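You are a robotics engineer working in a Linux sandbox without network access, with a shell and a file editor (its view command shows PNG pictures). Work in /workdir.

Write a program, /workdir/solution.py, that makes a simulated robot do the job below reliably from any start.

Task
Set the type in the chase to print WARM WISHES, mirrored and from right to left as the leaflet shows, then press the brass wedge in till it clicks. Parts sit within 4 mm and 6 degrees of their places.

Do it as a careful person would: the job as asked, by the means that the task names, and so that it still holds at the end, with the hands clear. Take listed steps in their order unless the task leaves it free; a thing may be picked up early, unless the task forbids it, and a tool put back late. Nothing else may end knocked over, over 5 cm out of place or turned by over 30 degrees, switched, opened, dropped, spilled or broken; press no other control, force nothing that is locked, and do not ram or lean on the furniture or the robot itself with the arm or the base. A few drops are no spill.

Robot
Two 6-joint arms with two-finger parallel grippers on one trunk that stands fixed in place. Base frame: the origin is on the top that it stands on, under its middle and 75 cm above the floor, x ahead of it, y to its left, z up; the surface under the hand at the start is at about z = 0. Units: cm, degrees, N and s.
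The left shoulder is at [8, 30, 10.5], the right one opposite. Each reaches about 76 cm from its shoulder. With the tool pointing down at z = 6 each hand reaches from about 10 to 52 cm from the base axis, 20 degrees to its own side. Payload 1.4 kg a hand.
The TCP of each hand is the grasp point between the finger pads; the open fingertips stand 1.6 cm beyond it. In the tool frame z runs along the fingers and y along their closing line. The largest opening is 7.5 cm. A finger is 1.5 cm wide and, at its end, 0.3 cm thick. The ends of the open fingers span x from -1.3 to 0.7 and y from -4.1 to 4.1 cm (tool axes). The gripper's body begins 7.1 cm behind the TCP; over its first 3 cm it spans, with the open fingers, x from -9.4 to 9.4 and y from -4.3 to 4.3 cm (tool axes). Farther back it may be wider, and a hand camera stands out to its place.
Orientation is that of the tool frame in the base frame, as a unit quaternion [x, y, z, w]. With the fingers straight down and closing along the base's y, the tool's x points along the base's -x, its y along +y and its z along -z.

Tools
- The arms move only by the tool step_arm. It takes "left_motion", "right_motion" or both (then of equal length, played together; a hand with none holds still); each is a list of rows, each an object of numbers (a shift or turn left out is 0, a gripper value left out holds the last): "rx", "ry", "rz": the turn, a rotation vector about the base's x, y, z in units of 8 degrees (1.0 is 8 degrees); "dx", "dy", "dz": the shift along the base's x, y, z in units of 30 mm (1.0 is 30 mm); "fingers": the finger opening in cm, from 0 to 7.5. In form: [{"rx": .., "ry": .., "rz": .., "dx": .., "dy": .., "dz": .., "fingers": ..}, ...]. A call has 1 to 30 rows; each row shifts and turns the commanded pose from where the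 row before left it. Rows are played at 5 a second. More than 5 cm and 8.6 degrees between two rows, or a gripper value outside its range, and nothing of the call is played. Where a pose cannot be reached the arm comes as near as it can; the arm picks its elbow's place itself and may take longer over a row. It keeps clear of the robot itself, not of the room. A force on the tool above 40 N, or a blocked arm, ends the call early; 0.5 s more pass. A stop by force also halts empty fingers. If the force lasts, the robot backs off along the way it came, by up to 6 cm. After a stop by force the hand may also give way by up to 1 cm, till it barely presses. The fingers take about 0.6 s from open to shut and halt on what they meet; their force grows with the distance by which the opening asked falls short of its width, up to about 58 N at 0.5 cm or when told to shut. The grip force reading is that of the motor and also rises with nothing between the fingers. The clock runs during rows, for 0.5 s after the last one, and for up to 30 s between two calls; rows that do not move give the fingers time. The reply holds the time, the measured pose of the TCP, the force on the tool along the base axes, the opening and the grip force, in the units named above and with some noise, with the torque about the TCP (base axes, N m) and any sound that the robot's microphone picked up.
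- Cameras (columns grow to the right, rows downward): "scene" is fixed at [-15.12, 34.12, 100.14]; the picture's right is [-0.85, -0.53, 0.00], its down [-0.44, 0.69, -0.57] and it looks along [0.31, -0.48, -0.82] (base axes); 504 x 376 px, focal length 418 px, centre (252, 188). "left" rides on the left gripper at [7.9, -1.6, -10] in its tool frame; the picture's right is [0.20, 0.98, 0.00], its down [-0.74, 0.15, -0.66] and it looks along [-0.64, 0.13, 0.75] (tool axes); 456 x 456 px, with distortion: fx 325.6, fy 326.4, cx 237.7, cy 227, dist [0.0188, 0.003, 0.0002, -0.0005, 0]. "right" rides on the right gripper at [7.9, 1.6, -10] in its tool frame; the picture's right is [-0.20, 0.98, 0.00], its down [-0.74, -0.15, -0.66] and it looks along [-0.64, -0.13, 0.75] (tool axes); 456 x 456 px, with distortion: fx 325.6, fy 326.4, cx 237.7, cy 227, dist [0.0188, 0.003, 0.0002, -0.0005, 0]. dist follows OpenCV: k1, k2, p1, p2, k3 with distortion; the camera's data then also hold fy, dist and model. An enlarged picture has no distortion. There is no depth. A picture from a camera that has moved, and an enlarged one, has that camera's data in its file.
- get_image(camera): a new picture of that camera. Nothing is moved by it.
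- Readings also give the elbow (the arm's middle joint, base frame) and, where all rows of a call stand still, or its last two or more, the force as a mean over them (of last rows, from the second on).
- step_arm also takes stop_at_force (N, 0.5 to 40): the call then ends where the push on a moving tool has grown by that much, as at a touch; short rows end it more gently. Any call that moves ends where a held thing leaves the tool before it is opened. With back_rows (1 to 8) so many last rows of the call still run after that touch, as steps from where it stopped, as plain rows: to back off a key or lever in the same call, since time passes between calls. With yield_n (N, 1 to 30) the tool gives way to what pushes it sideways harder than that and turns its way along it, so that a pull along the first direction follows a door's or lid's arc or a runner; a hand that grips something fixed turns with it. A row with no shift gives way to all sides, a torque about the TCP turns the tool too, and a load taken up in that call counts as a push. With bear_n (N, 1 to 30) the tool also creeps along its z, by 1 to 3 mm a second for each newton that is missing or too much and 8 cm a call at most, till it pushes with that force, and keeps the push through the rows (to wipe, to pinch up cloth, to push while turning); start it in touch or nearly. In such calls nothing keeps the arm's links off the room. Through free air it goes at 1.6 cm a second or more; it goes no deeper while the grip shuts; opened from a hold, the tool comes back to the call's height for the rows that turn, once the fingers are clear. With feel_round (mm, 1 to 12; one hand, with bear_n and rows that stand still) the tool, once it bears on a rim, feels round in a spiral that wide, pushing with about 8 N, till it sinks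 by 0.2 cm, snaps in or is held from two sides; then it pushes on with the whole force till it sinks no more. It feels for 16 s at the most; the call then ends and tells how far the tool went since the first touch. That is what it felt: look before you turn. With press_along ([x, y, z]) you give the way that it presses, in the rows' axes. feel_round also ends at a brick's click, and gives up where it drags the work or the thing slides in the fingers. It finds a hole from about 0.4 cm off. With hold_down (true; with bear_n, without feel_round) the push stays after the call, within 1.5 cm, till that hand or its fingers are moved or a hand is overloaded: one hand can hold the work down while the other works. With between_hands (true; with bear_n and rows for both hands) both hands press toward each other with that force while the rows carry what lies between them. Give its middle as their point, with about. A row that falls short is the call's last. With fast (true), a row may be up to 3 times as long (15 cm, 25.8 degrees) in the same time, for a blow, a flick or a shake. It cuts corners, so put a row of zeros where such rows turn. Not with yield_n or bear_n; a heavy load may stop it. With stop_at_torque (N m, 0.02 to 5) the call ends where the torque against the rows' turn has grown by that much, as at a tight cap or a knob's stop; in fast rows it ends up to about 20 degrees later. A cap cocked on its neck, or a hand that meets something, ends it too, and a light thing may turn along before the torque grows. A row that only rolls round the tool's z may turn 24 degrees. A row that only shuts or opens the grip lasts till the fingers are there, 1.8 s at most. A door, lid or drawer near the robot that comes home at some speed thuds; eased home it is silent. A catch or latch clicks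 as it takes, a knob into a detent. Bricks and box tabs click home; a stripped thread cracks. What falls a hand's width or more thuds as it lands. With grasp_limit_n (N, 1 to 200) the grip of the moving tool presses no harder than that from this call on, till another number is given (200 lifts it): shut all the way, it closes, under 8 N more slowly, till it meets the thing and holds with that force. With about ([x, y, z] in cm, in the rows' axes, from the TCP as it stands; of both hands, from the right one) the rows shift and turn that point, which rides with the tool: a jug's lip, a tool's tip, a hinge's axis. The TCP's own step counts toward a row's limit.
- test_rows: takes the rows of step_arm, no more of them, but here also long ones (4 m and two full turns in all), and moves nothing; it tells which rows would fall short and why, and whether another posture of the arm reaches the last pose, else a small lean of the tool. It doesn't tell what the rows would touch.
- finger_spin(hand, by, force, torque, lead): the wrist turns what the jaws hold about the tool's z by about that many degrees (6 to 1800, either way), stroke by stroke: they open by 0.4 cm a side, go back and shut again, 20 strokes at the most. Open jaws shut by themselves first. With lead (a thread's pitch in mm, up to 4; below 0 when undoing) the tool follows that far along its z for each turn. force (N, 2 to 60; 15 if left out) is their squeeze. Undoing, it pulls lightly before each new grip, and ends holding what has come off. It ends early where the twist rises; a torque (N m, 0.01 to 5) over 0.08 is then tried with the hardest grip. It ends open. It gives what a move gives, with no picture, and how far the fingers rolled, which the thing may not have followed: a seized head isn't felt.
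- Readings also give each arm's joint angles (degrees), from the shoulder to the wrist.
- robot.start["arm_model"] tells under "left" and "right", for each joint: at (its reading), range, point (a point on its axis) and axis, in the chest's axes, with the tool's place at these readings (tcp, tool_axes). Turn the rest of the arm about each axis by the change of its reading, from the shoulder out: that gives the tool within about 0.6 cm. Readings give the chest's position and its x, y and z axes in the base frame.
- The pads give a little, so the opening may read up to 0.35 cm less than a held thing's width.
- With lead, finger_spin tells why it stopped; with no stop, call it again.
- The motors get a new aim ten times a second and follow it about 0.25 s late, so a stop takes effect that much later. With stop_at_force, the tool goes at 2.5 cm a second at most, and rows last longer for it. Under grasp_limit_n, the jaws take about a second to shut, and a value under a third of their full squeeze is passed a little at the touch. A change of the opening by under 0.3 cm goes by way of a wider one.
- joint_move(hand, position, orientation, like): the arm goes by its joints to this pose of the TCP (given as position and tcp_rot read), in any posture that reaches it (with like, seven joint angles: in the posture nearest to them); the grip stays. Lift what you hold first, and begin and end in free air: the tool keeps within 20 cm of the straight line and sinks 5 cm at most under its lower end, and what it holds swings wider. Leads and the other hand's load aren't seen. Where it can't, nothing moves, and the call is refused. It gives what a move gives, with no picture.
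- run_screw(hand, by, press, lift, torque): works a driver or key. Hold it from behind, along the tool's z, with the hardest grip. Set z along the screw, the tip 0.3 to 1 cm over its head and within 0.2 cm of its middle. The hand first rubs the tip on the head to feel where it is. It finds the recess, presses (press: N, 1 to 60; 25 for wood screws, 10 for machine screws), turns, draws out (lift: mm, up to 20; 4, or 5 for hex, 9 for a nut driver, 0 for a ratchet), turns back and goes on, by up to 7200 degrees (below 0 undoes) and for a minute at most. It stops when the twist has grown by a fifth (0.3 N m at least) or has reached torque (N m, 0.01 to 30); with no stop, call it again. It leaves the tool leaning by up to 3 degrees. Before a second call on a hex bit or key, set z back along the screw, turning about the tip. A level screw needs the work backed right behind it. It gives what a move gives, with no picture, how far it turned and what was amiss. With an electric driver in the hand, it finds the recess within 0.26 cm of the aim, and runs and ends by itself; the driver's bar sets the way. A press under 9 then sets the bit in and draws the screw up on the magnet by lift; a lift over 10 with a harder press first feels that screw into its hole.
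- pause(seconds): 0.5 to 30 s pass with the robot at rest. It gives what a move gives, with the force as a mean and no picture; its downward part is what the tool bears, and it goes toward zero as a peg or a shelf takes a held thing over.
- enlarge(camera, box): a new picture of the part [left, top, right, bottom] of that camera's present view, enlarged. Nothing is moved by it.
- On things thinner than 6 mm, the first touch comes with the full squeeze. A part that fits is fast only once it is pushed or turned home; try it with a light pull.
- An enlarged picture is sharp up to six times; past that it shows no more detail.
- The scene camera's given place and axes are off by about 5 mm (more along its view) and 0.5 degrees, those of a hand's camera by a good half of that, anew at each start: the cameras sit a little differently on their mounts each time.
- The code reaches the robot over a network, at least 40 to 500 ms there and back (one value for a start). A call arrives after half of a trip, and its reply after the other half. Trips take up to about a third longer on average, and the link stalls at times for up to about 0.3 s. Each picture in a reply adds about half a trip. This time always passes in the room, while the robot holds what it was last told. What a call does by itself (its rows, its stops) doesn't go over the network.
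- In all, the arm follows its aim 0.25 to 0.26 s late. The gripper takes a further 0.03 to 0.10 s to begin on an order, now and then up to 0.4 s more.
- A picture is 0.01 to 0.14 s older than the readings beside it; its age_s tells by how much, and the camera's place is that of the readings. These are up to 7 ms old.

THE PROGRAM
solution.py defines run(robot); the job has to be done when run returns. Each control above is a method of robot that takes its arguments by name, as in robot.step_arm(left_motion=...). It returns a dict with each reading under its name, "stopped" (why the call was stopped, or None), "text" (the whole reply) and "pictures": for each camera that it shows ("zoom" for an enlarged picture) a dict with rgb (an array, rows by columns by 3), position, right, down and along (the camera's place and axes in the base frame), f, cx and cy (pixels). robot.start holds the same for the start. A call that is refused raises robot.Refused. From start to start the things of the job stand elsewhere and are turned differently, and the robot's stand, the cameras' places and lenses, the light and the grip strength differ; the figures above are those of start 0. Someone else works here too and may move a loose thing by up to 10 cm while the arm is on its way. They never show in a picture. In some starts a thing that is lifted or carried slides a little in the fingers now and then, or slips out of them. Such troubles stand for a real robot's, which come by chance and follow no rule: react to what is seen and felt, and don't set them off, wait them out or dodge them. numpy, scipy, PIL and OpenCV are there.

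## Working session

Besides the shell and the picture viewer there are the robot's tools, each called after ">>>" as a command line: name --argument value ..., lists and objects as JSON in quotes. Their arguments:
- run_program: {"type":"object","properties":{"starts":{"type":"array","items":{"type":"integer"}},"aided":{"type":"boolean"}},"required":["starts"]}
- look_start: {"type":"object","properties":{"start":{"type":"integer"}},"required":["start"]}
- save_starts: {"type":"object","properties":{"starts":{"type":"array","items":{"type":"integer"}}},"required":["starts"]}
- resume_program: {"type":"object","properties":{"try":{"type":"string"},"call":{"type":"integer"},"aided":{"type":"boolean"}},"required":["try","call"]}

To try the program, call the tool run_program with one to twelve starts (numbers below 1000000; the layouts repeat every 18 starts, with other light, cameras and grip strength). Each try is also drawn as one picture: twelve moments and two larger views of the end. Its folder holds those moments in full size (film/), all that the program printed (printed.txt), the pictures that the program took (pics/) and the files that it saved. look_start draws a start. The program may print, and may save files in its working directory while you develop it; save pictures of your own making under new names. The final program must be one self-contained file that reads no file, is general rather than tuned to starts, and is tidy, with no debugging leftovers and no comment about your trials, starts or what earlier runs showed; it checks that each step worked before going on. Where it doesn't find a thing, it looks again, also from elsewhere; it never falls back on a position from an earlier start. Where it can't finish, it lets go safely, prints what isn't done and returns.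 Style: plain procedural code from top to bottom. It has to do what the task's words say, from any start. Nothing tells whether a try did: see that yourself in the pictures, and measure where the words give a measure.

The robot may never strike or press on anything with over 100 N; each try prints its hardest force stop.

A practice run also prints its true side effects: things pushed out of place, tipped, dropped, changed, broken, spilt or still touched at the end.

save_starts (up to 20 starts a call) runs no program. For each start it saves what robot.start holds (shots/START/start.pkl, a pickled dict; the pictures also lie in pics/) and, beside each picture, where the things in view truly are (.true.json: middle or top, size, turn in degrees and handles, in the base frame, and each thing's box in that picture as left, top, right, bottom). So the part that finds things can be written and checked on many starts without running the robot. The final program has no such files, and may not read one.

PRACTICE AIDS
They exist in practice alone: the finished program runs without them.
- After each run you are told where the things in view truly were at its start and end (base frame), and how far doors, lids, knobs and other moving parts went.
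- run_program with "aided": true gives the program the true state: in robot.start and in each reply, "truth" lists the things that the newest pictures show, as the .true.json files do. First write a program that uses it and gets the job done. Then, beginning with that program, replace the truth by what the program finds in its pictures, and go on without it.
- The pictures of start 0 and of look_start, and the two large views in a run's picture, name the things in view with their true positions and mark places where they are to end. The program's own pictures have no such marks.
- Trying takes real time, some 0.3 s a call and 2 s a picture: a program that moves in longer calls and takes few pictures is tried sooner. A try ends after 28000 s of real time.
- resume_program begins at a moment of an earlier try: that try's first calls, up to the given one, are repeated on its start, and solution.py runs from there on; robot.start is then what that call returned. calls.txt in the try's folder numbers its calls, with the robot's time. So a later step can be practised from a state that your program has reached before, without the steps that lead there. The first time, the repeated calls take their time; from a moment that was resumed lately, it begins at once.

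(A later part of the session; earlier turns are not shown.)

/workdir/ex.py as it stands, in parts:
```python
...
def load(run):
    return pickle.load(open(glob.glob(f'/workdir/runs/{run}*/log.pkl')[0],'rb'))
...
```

```bash
cd /workdir && cat src/d_find.py
```

```text
# ---------------------------------------------------------------- shapes

def ring(half_x, half_y, z, x=0.0):
    return np.array([(x - half_x, -half_y, z), (x + half_x, -half_y, z), (x + half_x, half_y, z), (x - half_x, half_y, z)])


def glyph_loops(kind):
    """A glyph's outlines, each run through with the ink on its left."""
    loops = [np.array(text.split(), float).reshape(-1, 2) / 100 for text in GLYPHS.get(kind, "").split("/") if text]
    if kind == "*":
        loops = [np.vstack([loops[0] @ spin(Z, turn)[:2, :2].T for turn in range(0, 360, 60)])]
    return [loop if (cv2.contourArea(np.float32(loop), True) > 0) == (index == 0) else loop[::-1]
            for index, loop in enumerate(loops)]


def shape_of(kind):
    """A thing's edges, cut into short pieces, and the boxes that fill it."""
    if kind == CHASE:
        rings = [ring(*PLATE, FLOOR), ring(0.3, 0.8, RAIL_TOP, INLAY)]
        rings += [ring(*half, z) for half, z in product((RAILS, CHANNEL), (FLOOR, RAIL_TOP))]
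        boxes = [((-PLATE[0], -PLATE[1], 0), (*PLATE, FLOOR))]
        for side in (1, -1):
            boxes.append(np.sort([(-RAILS[0], side * CHANNEL[1], 0), (RAILS[0], side * RAILS[1], RAIL_TOP)], axis=0))
            boxes.append(np.sort([(side * CHANNEL[0], -RAILS[1], 0), (side * RAILS[0], RAILS[1], RAIL_TOP)], axis=0))
        edges, size = [], np.array([2 * PLATE[0], 2 * PLATE[1], RAIL_TOP])
    elif kind == FINGERS:
        lines = [(FINGER_EDGE + WIDE_OPEN / 2 * Y) * [1, side, 1] for side in (1, -1)]
        edges, rings, boxes, size = [(a, b, 0) for line in lines for a, b in zip(line, line[1:])], [], [], np.zeros(3)
    else:
        width = WIDTH[kind]
        levels = ((WEDGE_FOOT, 0), (width, TAPER), (width, WEDGE_TOP)) if kind == WEDGE else ((width, 0), (width, BODY))
        rings = [ring(wide / 2, DEPTH / 2, z) for wide, z in levels]
        edges = [(a, b, 0) for low, high in zip(rings, rings[1:]) for a, b in zip(low, high)]
        boxes = [(low[0], low[2] * [1, 1, 0] + high[0, 2] * Z) for low, high in zip(rings, rings[1:])]
        rings, size = [rings[0], rings[-1]], np.array([width, DEPTH, WEDGE_TOP if kind == WEDGE else FACE])
    glyph = [np.column_stack([loop, np.full(len(loop), BODY)]) for loop in glyph_loops(kind)]
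    for inked, loops in enumerate((rings, glyph)):
        edges += [(a, b, inked) for loop in loops for a, b in zip(loop, np.roll(loop, -1, axis=0))]
    pieces = []
    for a, b, inked in edges:
        count = max(1, round(np.linalg.norm((b - a) * [0.45 if kind == CHASE else 1, 1, 1]) / 0.3))
        pieces += [(a + (b - a) * (index + 0.5) / count, (b - a) / count / 2, inked) for index in range(count)]
    points, halves, inked = (np.array(column) for column in zip(*pieces))
    return {"points": points, "halves": halves, "inked": inked > 0, "boxes": np.array(boxes, float), "size": size,
            "middle": size * Z / 2}


SHAPES = {kind: shape_of(kind) for kind in (*WIDTH, CHASE, FINGERS)}


def middle_of(kind, pose):
    return carry(pose, SHAPES[kind]["middle"])


def boxes_of(kind, pose):
    return [(pose, low, high) for low, high in SHAPES[kind]["boxes"]]


def resting(kind, turns, place, ground=0.0):
    """Poses with these turns whose middle is over place and whose lowest corner is on the ground."""
    shape, poses = SHAPES[kind], np.array(turns)
    height = ground + np.abs(poses[..., 2, :3]) @ shape["size"] / 2
    poses[..., :3, 3] = place * (X + Y) + height[..., None] * Z - poses[..., :3, :3] @ shape["middle"]
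    return poses


def hidden(points, eye, boxes):
    """Which points have one of the boxes between themselves and the eye; all in the boxes' own frame."""
    ray = eye - points + 1e-9
    covered = np.zeros(ray.shape[:-1], bool)
    for low, high in boxes:
        first, second = (low + 0.02 - points) / ray, (high - 0.02 - points) / ray
        enter, leave = np.minimum(first, second).max(-1), np.maximum(first, second).min(-1)
        covered = covered | (enter < leave) & (leave > 0) & (enter < 1)
    return covered


def edges_seen(kind, poses, eye):
    """Where the pieces of a thing's edges appear to the eye, and which of them it can see, for several poses."""
    shape = SHAPES[kind]
    eyes = carry(inverse(poses), eye[None])
    outward = unit(np.cross(shape["halves"], Z))
    behind = shape["inked"] & (((eyes - shape["points"]) * (outward * (FACE - BODY) + DRAFT * Z)).sum(-1) < 0)
    points = shape["points"] + behind[..., None] * ((FACE - BODY) * Z - DRAFT * outward)
    facing = unit(eyes - shape["middle"])[..., 2] > 0.3
    seen = ~hidden(points, eyes, shape["boxes"]) & (facing | ~shape["inked"])
    return carry(poses, points), shape["halves"] @ np.swapaxes(poses[:, :3, :3], 1, 2), seen


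# ---------------------------------------------------------------- matching shapes to a picture

def contrast(change, inked):
    """How much a change of tone across an edge looks like one: ink must be darker, other edges may go either way."""
    strength = np.where(inked, np.maximum(change[..., 0], 0) / 2, np.linalg.norm(change * [1, 1.3, 3], axis=-1))
    return strength ** 2 / (strength ** 2 + 0.04 ** 2)


def edge_peaks(view, pixels, along, inked, reach):
    """Look across each piece of edge: the offsets in pixels of the changes of tone there, and their contrasts."""
    across, steps = unit(along[:, ::-1] * [-1, 1]), np.arange(-reach - 1, reach + 2)
    grid = (pixels[:, None, None] + steps[:, None, None] * across[:, None, None]
            + np.linspace(-0.7, 0.7, 5)[:, None] * along[:, None, None]).astype(np.float32).reshape(len(pixels), -1, 2)
    tone = cv2.remap(view["tone"], grid, None, cv2.INTER_LINEAR).reshape(len(pixels), -1, 5, 3).mean(2)
    clear = cv2.remap(view["clear"], grid, None, cv2.INTER_LINEAR).reshape(len(pixels), -1, 5).min(2) > 0.99
    change = tone[:, 2:] - tone[:, :-2]
    strength = np.where(inked[:, None], np.maximum(change[..., 0], 0), np.linalg.norm(change * [1, 1.3, 3], axis=-1))
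    before, here, after = strength[:, :-2], strength[:, 1:-1], strength[:, 2:]
    weights = contrast(change[:, 1:-1], inked[:, None]) * ((here > before) & (here >= after) & clear[:, 4:] & clear[:, :-4])
    offsets = steps[2:-2] + np.clip((before - after) / (2 * (before - 2 * here + after) - 1e-9), -0.5, 0.5)
    best = np.argsort(-weights, axis=1)[:, :min(14, reach)]
    return np.take_along_axis(offsets, best, 1), np.take_along_axis(weights, best, 1)


def fit(view, kind, pose, spread, axes=np.eye(3), others=()):
    """Bring a thing's edges onto those in the picture, starting from a pose that is known within spread.

    spread holds cm along and degrees about the axes; others are boxes that may hide the thing.
    Returns the pose with the shares of edges that are in sight and that match, or None.
    """
    shape, chance = SHAPES[kind], np.random.default_rng(0)
    pivot = frame(axes, middle_of(kind, pose))
    local, state = inverse(pivot) @ pose, np.zeros(6)

    def posed(values):
        return pivot @ offset(values * spread) @ local

    narrow, fine = 1.0, max(1.0, 0.022 * scale_at(view, pivot[:3, 3]))
    for _ in range(5):
        points, halves, seen = (item[0] for item in edges_seen(kind, posed(state)[None], eye_of(view)))
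        facing = seen.sum()
        seen &= sample(view, "clear", points[None])[0] > 0.99
        for other, low, high in others:
            seen &= ~hidden(carry(inverse(other), points), carry(inverse(other), eye_of(view)), [(low, high)])
        if seen.sum() < 12:
            return None
        points, inked = points[seen], shape["inked"][seen]
        pixels = project(view, points)
        along = project(view, points + halves[seen]) - pixels
        moved = [project(view, carry(posed(state + step) @ inverse(posed(state)), points)) for step in 0.01 * np.eye(6)]
        lever = ((np.array(moved) - pixels) * unit(along[:, ::-1] * [-1, 1])).sum(-1).T / 0.01
        doubt = narrow * np.median(np.linalg.norm(lever, axis=1))
        reach = int(np.clip(2.5 * doubt, 4 * fine, 110))
        offsets, weights = edge_peaks(view, pixels, along, inked, reach)
        coarse, trials = max(1.3 * fine, doubt / 6), np.zeros((1, 6))
        if doubt > 2 * fine:
            table = (weights[:, None] * np.exp(
                -0.5 * ((np.arange(-reach, reach + 1)[:, None] - offsets[:, None]) / coarse) ** 2)).max(2)
            table[:, [0, -1]] = 0
            trials = np.vstack([trials, chance.normal(size=(int(min(5000, 150 * doubt)), 6)) * narrow])
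            columns = np.clip(np.rint(trials @ lever.T).astype(int) + reach, 0, 2 * reach)
            votes = table[np.arange(len(table)), columns].sum(1) - 0.5 * ((trials + state) ** 2).sum(1)
            trials = trials[np.argsort(-votes)[:int(min(40, 2 * doubt))]]
        for width in np.geomspace(1.3 * coarse, fine, 9):
            misses = offsets - (trials @ lever.T)[..., None]
            matches = weights * np.exp(-0.5 * (misses / width) ** 2)
            nearest = matches.argmax(2)[..., None]
            matches, misses = (np.take_along_axis(item, nearest, 2)[..., 0] for item in (matches, misses))
            normal = (matches[:, None] * lever.T) @ lever / width ** 2 + 2 * np.eye(6)
            pull = (matches * misses) @ lever / width ** 2 - 2 * (trials + state)
            trials = trials + np.linalg.solve(normal, pull[..., None])[..., 0]
        best = np.argmax(matches.sum(1) - 0.7 * ((trials + state) ** 2).sum(1))
        state, matches, narrow = state + trials[best], matches[best], narrow / 3.5
        if doubt < 2 * fine and np.abs(lever @ trials[best]).max() < 2 * fine:
            break
    length = 2 * np.linalg.norm(halves[seen], axis=1)
    body, ink = (matches[part] @ length[part] / (length[part].sum() + 0.3) for part in (~inked, inked))
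    return {"kind": kind, "pose": posed(state), "sight": seen.sum() / facing, "body": body, "ink": ink,
            "inked": inked.sum() / max(1, shape["inked"].sum()), "score": (matches - 0.5) @ length, "view": view}


def guesses(view, poses_of, point, reach, pitch):
    """Slide the edges of posed things over the table around a point. Returns (votes, kind, pose), best first.

    poses_of holds poses at the point for each kind; reach is how far they slide in steps of pitch.
    """
    slide = int(reach / pitch)
    half = slide + int((14 if CHASE in poses_of else 4.5) / pitch)
    steps = (np.arange(3 * (2 * half + 1)) - 3 * half - 1) * pitch / 3
    plane = point + steps[:, None, None] * X + steps[:, None] * Y
    tone, clear = (cv2.resize(sample(view, layer, plane), (2 * half + 1,) * 2, interpolation=cv2.INTER_AREA)
                   for layer in ("tone", "clear"))
    slopes = np.stack(np.gradient(cv2.GaussianBlur(tone, (0, 0), 0.6), axis=(0, 1))) * 1.3
    clear, near = cv2.erode(clear, np.ones((5, 5))) > 0.99, cv2.getStructuringElement(cv2.MORPH_CROSS, (3, 3))
    layers = []
    for inked, angle in product((False, True), np.radians(np.arange(16) * 22.5)):
        across, beside = (np.cos(turn) * slopes[0] + np.sin(turn) * slopes[1] for turn in (angle, angle + np.pi / 2))
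        strength = np.linalg.norm(across, axis=-1)
        aligned = (strength ** 2 / (strength ** 2 + (beside ** 2).sum(-1) + 1e-9)) ** 3
        match = (contrast(across, inked) * aligned * clear).astype(np.float32)
        layers.append(np.where(clear, 50 * (match + cv2.dilate(match, near)) - 40, -8).astype(np.int8))
    windows = np.lib.stride_tricks.sliding_window_view(np.array(layers), (2 * slide + 1,) * 2, axis=(1, 2))

    def on_plane(points):
        ray = points - eye_of(view)
        return (eye_of(view) + ray * (point[2] - eye_of(view)[2]) / ray[..., 2:] - point)[..., :2] / pitch

    found = []
    for kind, poses in poses_of.items():
        shape = SHAPES[kind]
        points, halves, seen = edges_seen(kind, poses, eye_of(view))
        cells = on_plane(points)
        along = on_plane(points + halves) - cells
        layer = np.rint(np.arctan2(-along[..., 0], along[..., 1]) * 8 / np.pi).astype(int) % 16 + 16 * shape["inked"]
        cells = np.clip(np.rint(cells).astype(int) + half - slide, 0, 2 * (half - slide))
        length = 0.02 * np.linalg.norm(shape["halves"], axis=1).mean()
        for pose, shown, index, cell in zip(poses, seen, layer, cells):
            votes = windows[index[shown], cell[shown, 0], cell[shown, 1]].sum(0, dtype=np.int16)
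            best = np.array(np.unravel_index(votes.argmax(), votes.shape))
            found.append((votes.max() * length, kind, shift(*(best - slide) * pitch) @ pose))
    return sorted(found, key=lambda guess: -guess[0])


# ---------------------------------------------------------------- finding things

UPRIGHT = spin(Z, np.arange(0, 360, 10))
TIPPED = np.vstack([UPRIGHT @ spin(axis, angle) for axis, angle in ((Y, 90), (Y, -90), (X, 90), (X, -90), (X, 180))])


def table_in_sight(view, cells=CELLS, slant=60):
    return (sample(view, "clear", cells) > 0.99) & (unit(eye_of(view) - cells)[..., 2] > np.cos(np.radians(slant)))


def read_colours(job, view):
    """Add layers for wood, trays, tan blocks, brass and grey, judged against the wood that this camera has seen."""
    tones = sample(view, "tone", CELLS)[table_in_sight(view) & (CELLS[..., 0] > -5)]
    tones = tones[(tones[:, 1] > 0.33) & (np.abs(tones[:, 2] + 0.04) < 0.07)]
    known = job["wood tones"].setdefault(view["camera"], [(0.64, -0.035)])
    if len(tones) > 300:
        known += [(np.percentile(tones[:, 1], 60), np.median(tones[:, 2]))] * 2
    warm, yellow = np.moveaxis(cv2.GaussianBlur(view["tone"], (0, 0), 1.0)[..., 1:] - np.median(known, axis=0), -1, 0)
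    for name, mask in (("wood", (warm > -0.24) & (np.abs(yellow) < 0.04)),
                       ("tray", (warm > -0.3) & (yellow < -0.15) | (warm < -0.55) & (yellow > 0.15)),
                       ("tan", (warm > -0.3) & (yellow > 0.04)),
                       ("brass", (warm > 0.17) & (yellow > 0.08)),
                       ("grey", (warm < -0.3) & (np.abs(yellow) < 0.15))):
        view[name] = mask * view["clear"]


def silhouette(view, kind, pose, grow=0.0):
    """A mask of the pixels that a thing covers."""
    shape, mask = SHAPES[kind], np.zeros(view["clear"].shape, np.uint8)
    corners = shape["middle"] + (shape["size"] / 2 + grow) * list(product((1, -1), repeat=3))
    return cv2.fillConvexPoly(mask, cv2.convexHull(np.rint(project(view, carry(pose, corners))).astype(np.int32)), 1) > 0


def likeness(view, kind, pose):
    """How well the dark and the light of a block's face go with its glyph, from -1 to 1."""
    steps = np.arange(-1.2, 1.21, 0.06)
    ink = np.zeros((len(steps),) * 2, np.uint8)
    loops = [np.rint((loop + 1.2) / 0.06 * 8).astype(np.int32) for loop in glyph_loops(kind)]
    cv2.fillPoly(ink, loops, 1, shift=3)
    face = carry(pose, steps[:, None, None] * Y + steps[:, None] * X + (BODY + FACE) / 2 * Z)
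    shown = (sample(view, "clear", face) > 0.99) & (np.abs(steps) < WIDTH[kind] / 2 - 0.08)
    if shown.sum() < 100 or np.ptp(ink[shown]) == 0:
        return 0.0
    return -np.corrcoef(ink[shown], sample(view, "tone", face)[shown, 0])[0, 1]


def judge(found):
    """Add to a fit how much of it has the thing's colour and how like its glyph it is."""
    view, kind, pose = found["view"], found["kind"], found["pose"]
    inside = silhouette(view, kind, pose, -0.15) & (view["clear"] > 0)
    found["brass"], found["tan"] = (view[layer][inside].sum() / (inside.sum() + 1) for layer in ("brass", "tan"))
    found["like"] = likeness(view, kind, pose) if kind in GLYPHS and found["inked"] > 0.3 else 0.0
    return found


def along_ray(view, point):
    ray = unit(point - eye_of(view))
    side = unit(np.cross(ray, view["pose"][:3, 1]))
    return np.column_stack([side, np.cross(ray, side), ray])


def refit(view, kind, pose, cm=0.15, depth=1.0, degrees=4.0, others=()):
    """Fit a thing that is known within cm across the line of sight and within depth along it."""
    axes = along_ray(view, middle_of(kind, pose))
    found = fit(view, kind, pose, np.array([cm, cm, depth, degrees, degrees, degrees]), axes, others)
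    return found and judge(found)


def identify(view, point, kinds, turns):
    """The best fit among these kinds and turns for what lies near a point."""
    tried, fits = [], []
    for _, kind, pose in guesses(view, {kind: resting(kind, turns, point, 0.15) for kind in kinds}, point, 1.7, 0.12):
        misses = [np.abs(difference(pose, before)) for same, before in tried if same == kind]
        if all(miss[:3].max() > 0.4 or miss[3:].max() > 25 for miss in misses):
            tried.append((kind, pose))
            fits.append(refit(view, kind, pose))
        if len(tried) == 5:
            break
    return max(filter(None, fits), key=lambda found: found["score"], default=None)


def is_sure(found):
    """Whether a fit shows enough of a block's glyph, or of the wedge's brass, to name it."""
    if found is None or found["sight"] < 0.7 or found["body"] < 0.6:
        return False
    if found["kind"] == WEDGE:
        return found["brass"] > 0.55 and found["body"] > 0.68
    return found["like"] > 0.65 and found["ink"] > 0.55 and found["score"] > 4


def recognise(view, point):
    """The best fit for what lies near a point, upright or not."""
    found = identify(view, point, WIDTH, UPRIGHT)
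    if is_sure(found) and found["kind"] != WEDGE:
        return found
    kinds = [WEDGE] if found and found["brass"] > 0.4 else [*sorted(set(LINE)), WEDGE]
    fits = filter(None, [found, identify(view, point, kinds, TIPPED)])
    return max(fits, key=lambda item: item["score"], default=None)


def next_spot(view, tan, where):
    """The point at block height, among these cells, that has most tan around it, or None."""
    share = cv2.GaussianBlur(sample({**view, "tan": tan}, "tan", CELLS + 1.5 * Z), (0, 0), 0.9 / PITCH) * where
    cell = np.unravel_index(share.argmax(), share.shape)
    return CELLS[cell] + 1.5 * Z if share[cell] > 0.2 else None


def inlay_sign(view, pose):
    """How much warmer than the rails beside it the end bar is where the brass inlay should be."""
    spots = carry(pose, [[(INLAY, y, RAIL_TOP) for y in (-0.5, 0, 0.5, -1.8, 1.8)]])
    warm = sample(view, "tone", spots)[0, :, 1]
    return np.median(warm[:3]) - warm[3:].max() if sample(view, "clear", spots).min() > 0.99 else 0.0


def find_chase(view, point, reach):
    """The chase within reach of a point, or None. It is sure if the inlay shows which end is which."""
    poses = resting(CHASE, spin(Z, np.arange(0, 180, 2.5)), point)
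    best = guesses(view, {CHASE: poses}, point * (X + Y) + 1.3 * Z, reach, 0.25)[:2]
    fits = [refit(view, CHASE, pose, 0.5, 1.0, 2.5) for _, _, pose in best]
    found = max(filter(None, fits), key=lambda item: item["score"], default=None)
    if found is None or found["body"] < 0.68 or found["score"] < 25:
        return None
    signs = [inlay_sign(view, found["pose"] @ spin(Z, turn)) for turn in (0, 180)]
    found["pose"] = found["pose"] @ spin(Z, 180 * np.argmax(signs))
    found["sure"] = max(signs) - max(0, min(signs)) > 0.25
    return found


def grey_spots(view):
    """The middles of the few grey patches on the table that are nearest to the chase in size."""
    sight = table_in_sight(view, slant=66) & (CELLS[..., 0] > -5)
    grey, seen = sample(view, "grey", CELLS) * sight, sight.astype(np.float32)
    around = cv2.GaussianBlur(grey, (0, 0), 9 / PITCH) / (cv2.GaussianBlur(seen, (0, 0), 9 / PITCH) + 0.01)
    stand_out = cv2.GaussianBlur(grey, (0, 0), 4 / PITCH) - around
    spots = []
    while stand_out.max() > 0.13 and len(spots) < 3:
        spots.append(CELLS[np.unravel_index(stand_out.argmax(), CORE.shape)])
        stand_out[np.linalg.norm(CELLS - spots[-1], axis=-1) < 10] = 0
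    return spots
```

```bash
cd /workdir && cat src/e_know.py
```

```text
# ---------------------------------------------------------------- what is known of the table

def new_job(robot):
    """All that the program knows. The line holds the kinds and poses, in the chase's frame, of the blocks set."""
    job = {"robot": robot, "now": robot.start, "wood tones": {}, "sightings": [], "things": [], "chase": None,
           "line": [], "shunned": []}
    job.update({name: np.zeros(CORE.shape, bool) for name in ("table", "wood", "searched")})
    job.update({hand: arm_from(robot.start, hand) for hand in HANDS})
    measure_room(job)
    return job


def place_of(thing):
    return middle_of(thing["kind"], thing["pose"])


def apart(first, second):
    return np.linalg.norm((first - second)[..., :2], axis=-1)


def over_chase(job, points, margin=0.0):
    if job["chase"] is None:
        return np.zeros(np.shape(points)[:-1], bool)
    return (np.abs(carry(inverse(job["chase"]["pose"]), points)[..., :2]) < np.add(PLATE, margin)).all(-1)


def measure_room(job):
    """Whatever large area has not been seen to be table counts as a wall."""
    unseen = ~(job["table"] | CORE | over_chase(job, CELLS, 1.5))
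    tall = cv2.morphologyEx(unseen.astype(np.uint8), cv2.MORPH_OPEN, np.ones((int(8 / PITCH) + 1,) * 2))
    job["room"] = PITCH * (cv2.distanceTransform(1 - tall, cv2.DIST_L2, 5) - cv2.distanceTransform(tall, cv2.DIST_L2, 5))


def is_calibrated(job, camera):
    return camera == "scene" or any(seen["camera"] == camera for seen in job["sightings"])


def chart(job, view):
    """Enter in the map the wood and the trays that a picture shows, short of their far borders."""
    sight = table_in_sight(view, slant=64 if view["camera"] == "scene" else 55)
    wood, tray = (sample(view, layer, CELLS) > 0.6 for layer in ("wood", "tray"))
    beyond = sum(sample(view, layer, CELLS + 0.7 * Z) for layer in ("wood", "tray")) > 0.6
    table = cv2.morphologyEx(((wood | tray) & beyond & sight).astype(np.uint8), cv2.MORPH_OPEN, np.ones((3, 3)))
    labels = cv2.connectedComponents(table)[1]
    joined = np.isin(labels, labels[(job["table"] | CORE) & (table > 0)])
    job["table"] |= joined
    job["wood"] |= joined & wood
    measure_room(job)


def record(job, found, before=None):
    """Turn a fit into a thing. Near sights of upright things are kept to learn the arms' errors from."""
    view = found["view"]
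    thing = {key: found[key] for key in ("kind", "pose", "score")}
    thing.update({key: view[key] for key in ("camera", "joints", "read")})
    thing.update(local=inverse(view["pose"]) @ found["pose"], scale=scale_at(view, found["pose"][:3, 3]),
                 sure=found.get("sure", is_sure(found)), before=before, sides=[], shunned=0)
    if view["camera"] != "scene" and thing["sure"] and tilt(thing["pose"]) < 12 and (
            thing["scale"] > 15 or thing["kind"] == CHASE and found["sight"] > 0.7):
        job["sightings"].append(thing)
    return thing


def sighted_poses(job, things):
    cameras = np.array([thing["read"] for thing in things])
    for hand in HANDS:
        own = [index for index, thing in enumerate(things) if thing["camera"] == hand]
        if own:
            joints = np.array([things[index]["joints"] for index in own])
            cameras[own] = placed_camera(job, {"camera": hand, "read": cameras[own], "joints": joints})
    return cameras @ np.array([thing["local"] for thing in things])


def calibrate(job, hand):
    """Find the errors of the joint readings with which things stand level on the table and stay where they were."""
    arm, seen = job[hand], [thing for thing in job["sightings"] if thing["camera"] == hand][-60:]
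    if not seen:
        return
    earlier = [thing["before"] or thing for thing in seen]
    cm, degrees = np.array([(0.15 + 4 / thing["scale"], 0.6 if thing["kind"] == CHASE else 0.5 + 30 / thing["scale"])
                            for thing in seen]).T
    earlier_cm = np.array([1.5 if thing["camera"] == "scene" else 0.15 + 4 / thing["scale"] for thing in earlier])

    def misses(slack):
        arm["slack"] = slack
        poses, before = sighted_poses(job, seen), sighted_poses(job, earlier)
        turned = np.degrees(np.cross(before[:, :3, 0], poses[:, :3, 0])[:, 2])
        return np.r_[slack / [1.2, 1.5, 1.5, 2, 2, 3], (poses[:, 2, 3] - 0.1) / (cm + 0.1), turned / (degrees + 0.5),
                     (np.degrees(poses[:, :2, 2]).T / degrees).ravel(),
                     ((poses - before)[:, :3, 3].T / np.hypot(cm, earlier_cm)).ravel()]

    arm["slack"] = least_squares(misses, arm["slack"], loss="soft_l1", max_nfev=12).x
    for thing in job["things"] + [job["chase"]]:
        if thing and thing["camera"] == hand:
            thing["pose"] = sighted_poses(job, [thing])[0]


def calibrate_lens(job, hand):
    """Find where the camera sits on the hand, from the open fingertips in its picture."""
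    view = look(job, hand)
    view.update(pose=job[hand]["given_lens"], clear=np.ones_like(view["clear"]))
    found = fit(view, FINGERS, np.eye(4), np.full(6, 0.3))
    if found and found["body"] > 0.72:
        job[hand]["lens"] = inverse(found["pose"]) @ job[hand]["given_lens"]
        return True
    return False


def line_poses(job):
    return [(kind, job["chase"]["pose"] @ pose) for kind, pose in job["line"]]


def in_line(job, points, margin):
    """Which points are at the blocks already set, or at the brass inlay."""
    if job["chase"] is None:
        return np.zeros(np.shape(points)[:-1], bool)
    local = carry(inverse(job["chase"]["pose"]), points)
    end = min([pose[0, 3] - WIDTH[kind] / 2 for kind, pose in job["line"]], default=np.inf)
    along = (local[..., 0] > end) | (local[..., 0] < INLAY + 0.5)
    return along & (np.abs(local[..., 1]) < CHANNEL[1] + margin) & over_chase(job, points)


def inherit(job, found):
    """Take a fit for the known thing of its kind that is nearest, if it has not been moved."""
    twins = [thing for thing in job["things"] if thing["kind"] == found["kind"] and thing["sure"]]
    known = min(twins, key=lambda thing: apart(place_of(thing), place_of(found)), default=None)
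    if known is None or apart(place_of(known), place_of(found)) > 3.5:
        return None
    turned = Rotation.from_matrix((inverse(known["pose"]) @ found["pose"])[:3, :3]).as_rotvec(degrees=True)
    if found["kind"] in (*"I*ONSH", WEDGE) and abs(turned[2]) > 160:
        if found["kind"] in "SH" and known["scale"] < 25:
            return None
        found["pose"] = found["pose"] @ spin(Z, 180)
    return known if np.linalg.norm(difference(known["pose"], found["pose"])[3:]) < 15 else None


def notice(job, view):
    """Bring the map and the things up to date with a picture."""
    read_colours(job, view)
    if is_calibrated(job, view["camera"]):
        chart(job, view)
    if not (job["chase"] and job["chase"]["sure"]):
        for found in filter(None, (find_chase(view, spot, 9) for spot in grey_spots(view))):
            job["chase"] = record(job, found)
            break
    scales = view["f"] / np.linalg.norm(CELLS - eye_of(view), axis=-1)
    sight = table_in_sight(view, CELLS + 1.5 * Z, 62) & (scales > 6)
    where = sight & (job["room"] > -6) & (CELLS[..., 0] > -8) & ~in_line(job, CELLS, 0.6)
    tan, fresh = view["tan"].copy(), []
    for _ in range(20):
        spot = next_spot(view, tan, where)
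        if spot is None:
            break
        found = recognise(view, spot)
        if found and (is_sure(found) or found["body"] > 0.66 and found["tan"] > 0.6):
            tan[silhouette(view, found["kind"], found["pose"], 0.4)] = 0
            if not in_line(job, place_of(found), 0.2) and all(apart(place_of(found), place_of(new)) > 1 for new in fresh):
                fresh.append(record(job, found, inherit(job, found)))
        cv2.circle(tan, project(view, spot).astype(int).tolist(), int(1.3 * scale_at(view, spot)), 0, -1)
    plain = cv2.erode((sight & table_in_sight(view, slant=55)).astype(np.uint8), np.ones((int(4 / PITCH) + 1,) * 2)) > 0
    job["searched"] |= plain
    any_tan = cv2.GaussianBlur(sample(view, "tan", CELLS + 1.5 * Z), (0, 0), 1.2 / PITCH) > 0.1
    for old in list(job["things"]):
        place = place_of(old)
        near = [new for new in fresh if new["before"] is old or apart(place_of(new), place) < 1.6
                or new["kind"] == old["kind"] and apart(place_of(new), place) < 3.5]
        if any(new["sure"] or not old["sure"] for new in near) or on_map(plain & ~any_tan, place):
            job["things"] = [thing for thing in job["things"] if thing is not old]
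            for new in near:
                new["sides"], new["shunned"] = old["sides"], old["shunned"]
        else:
            fresh = [new for new in fresh if not any(new is other for other in near)]
    job["things"] += fresh


def survey(job):
    """Go over the table with the scene camera."""
    whole = look(job, "scene")
    notice(job, whole)
    for x, y in product((12, 42), (-20, -52, 12, 40)):
        point = np.array([x, y, 0.0])
        if (table_in_sight(whole) & (apart(CELLS, point) < 15) & (job["room"] > 0)).sum() > 150:
            notice(job, look(job, "scene", point, 38))


def inspect(job, point, hands=HANDS, distance=20.0, span=16.0, **wishes):
    """Look at a point with a hand's camera. Returns the hand, or None if neither can."""
    hand = aim(job, hands, point, distance, **wishes)
    if hand:
        known = is_calibrated(job, hand)
        view = look(job, hand, point, span)
        notice(job, view)
        calibrate(job, hand)
        if is_calibrated(job, hand) and not known:
            chart(job, {**view, "pose": placed_camera(job, view)})
    return hand


def search(job, near):
    """Look at one more part of the table that has not been searched, near a point if possible."""
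    reach = np.minimum(*(apart(CELLS, job[hand]["points"][0]) for hand in HANDS))
    left = ~job["searched"] & (reach > 5) & (reach < 60) & (CELLS[..., 0] > -5) & (job["room"] > -5)
    worth = cv2.GaussianBlur((left * np.where(job["room"] > 0, 1, 0.4)).astype(np.float32), (0, 0), 3 / PITCH)
    worth *= left / (1 + apart(CELLS, near) / 15)
    if worth.max() < 0.02:
        return False
    point = CELLS[np.unravel_index(worth.argmax(), worth.shape)]
    inspect(job, point, distance=27, span=60, slant=22)
    job["searched"] |= apart(CELLS, point) < 4
    return True
```

```bash
cd /workdir && cat lst.py ex.py mont.py && python -c "
import json
t=json.load(open('shots/0/pics/000_scene.true.json'))
t=t['things'] if isinstance(t,dict) else t
for x in t: print(x['name'],x.get('centre'),x.get('size'),x.get('yaw'),x.get('tilt'),{k:v for k,v in x.items() if k not in ('name','centre','size','yaw','tilt','box')} if 'wedge' in x['name'] or 'chase' in x['name'] else '')
"
```

```text
import json,pickle,numpy as np,cv2
ims=[]
for s in range(18):
    t=json.load(open(f'shots/{s}/pics/000_scene.true.json'))['things']
    d=pickle.load(open(f'shots/{s}/start.pkl','rb'))
    p=d['pictures']['scene']
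    print('---',s,p['position'],p['along'],p['f'],p['rgb'].shape, d['pictures']['right']['f'], d['pictures']['right']['rgb'].shape)
    print('; '.join(f"{x['name'].replace('letter ','').replace(' block','')} {x['centre']} {x['yaw']:.0f}{'' if 'box' in x else ' NOBOX'}{' T%d'%x['tilt'] if x['tilt'] else ''}" for x in t))
    print(t[0]['size'])
    ims.append(p['rgb'])
for k in range(3):
    a=ims[6*k:6*k+6]
    m=np.vstack([np.hstack(a[:3]),np.hstack(a[3:])])
    cv2.imwrite(f'pics/m{k}.png',m[:,:,::-1])
import pickle,sys,cv2,glob
from mont import mont
def load(run):
    return pickle.load(open(glob.glob(f'/workdir/runs/{run}*/log.pkl')[0],'rb'))
def pic(l): return list(l['out']['pictures'].values())[0]
if __name__=='__main__':
    L=[l for l in load(sys.argv[1])['log'] if l['out'].get('pictures')]; idx=eval(sys.argv[2])
    L=[l for l in L if l['n'] in idx]
    ims=[pic(l)['rgb'][:,:,::-1].copy() for l in L]
    for l,m in zip(L,ims): cv2.putText(m,str(l['n']),(3,24),0,0.9,(0,255,255),2)
    cv2.imwrite('pics/a.png',mont(ims,int(sys.argv[3]),int(sys.argv[4]) if len(sys.argv)>4 else None))
import sys,cv2,numpy as np
def mont(ims,cols,size=None):
    if size: ims=[cv2.resize(i,(size,int(i.shape[0]*size/i.shape[1])),interpolation=cv2.INTER_AREA if size<i.shape[1] else cv2.INTER_CUBIC) for i in ims]
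    ims=[i if i.ndim==3 else cv2.cvtColor(i,cv2.COLOR_GRAY2BGR) for i in ims]
    h=max(i.shape[0] for i in ims); w=max(i.shape[1] for i in ims)
    rows=(len(ims)+cols-1)//cols
    M=np.zeros((h*rows,w*cols,3),np.uint8)
    for k,i in enumerate(ims): M[k//cols*h:k//cols*h+i.shape[0],k%cols*w:k%cols*w+i.shape[1]]=i
    return M
if __name__=='__main__':
    out,cols=sys.argv[1],sys.argv[2]
    size=None
    if 'x' in cols: cols,size=cols.split('x'); size=int(size)
    cv2.imwrite(out,mont([cv2.imread(f) for f in sys.argv[3:]],int(cols),size))
type chase [26.5, -24.7, 0.9] [25.7, 8.0, 1.8] -90.0 0 {'foot_top_z': [0.0, 1.8]}
letter w block [27.0, 6.3, 1.6] [2.5, 2.6, 2.3] -135.0 0 
letter a block [10.8, -54.7, 1.2] [2.0, 2.6, 2.3] 125.0 0 
letter r block [53.7, 7.8, 1.2] [1.7, 2.6, 2.3] -31.0 0 
letter m block [46.8, -57.0, 1.2] [2.3, 2.6, 2.3] -127.0 0 
snowflake block [11.0, -11.4, 1.2] [2.2, 2.6, 2.3] -83.0 0 
letter w block [5.4, -48.6, 1.2] [2.5, 2.6, 2.3] -167.0 0 
letter i block [33.7, -11.4, 1.2] [1.0, 2.6, 2.3] -154.0 0 
letter s block [36.1, -28.1, 1.4] [1.5, 2.6, 2.3] 129.0 0 
letter h block [14.7, -23.5, 1.2] [1.8, 2.6, 2.3] -175.0 0 
letter e block [11.4, 4.8, 1.2] [1.4, 2.6, 2.3] 168.0 0 
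letter s block [42.0, -38.5, 1.2] [1.5, 2.6, 2.3] -62.0 0 
brass wedge [41.6, -10.9, 1.6] [1.4, 2.6, 3.2] -18.0 0 {'foot_top_z': [0.0, 3.2]}
round album tag [44.5, 24.0, 1.8] [9.2, 9.2, 0.8] -86.0 0 
snowflake stud [32.8, 29.5, 0.4] [2.0, 2.0, 0.8] -90.0 0 
printed proof card [38.4, -22.2, 0.1] [13.0, 6.0, 0.2] -93.0 0 
```

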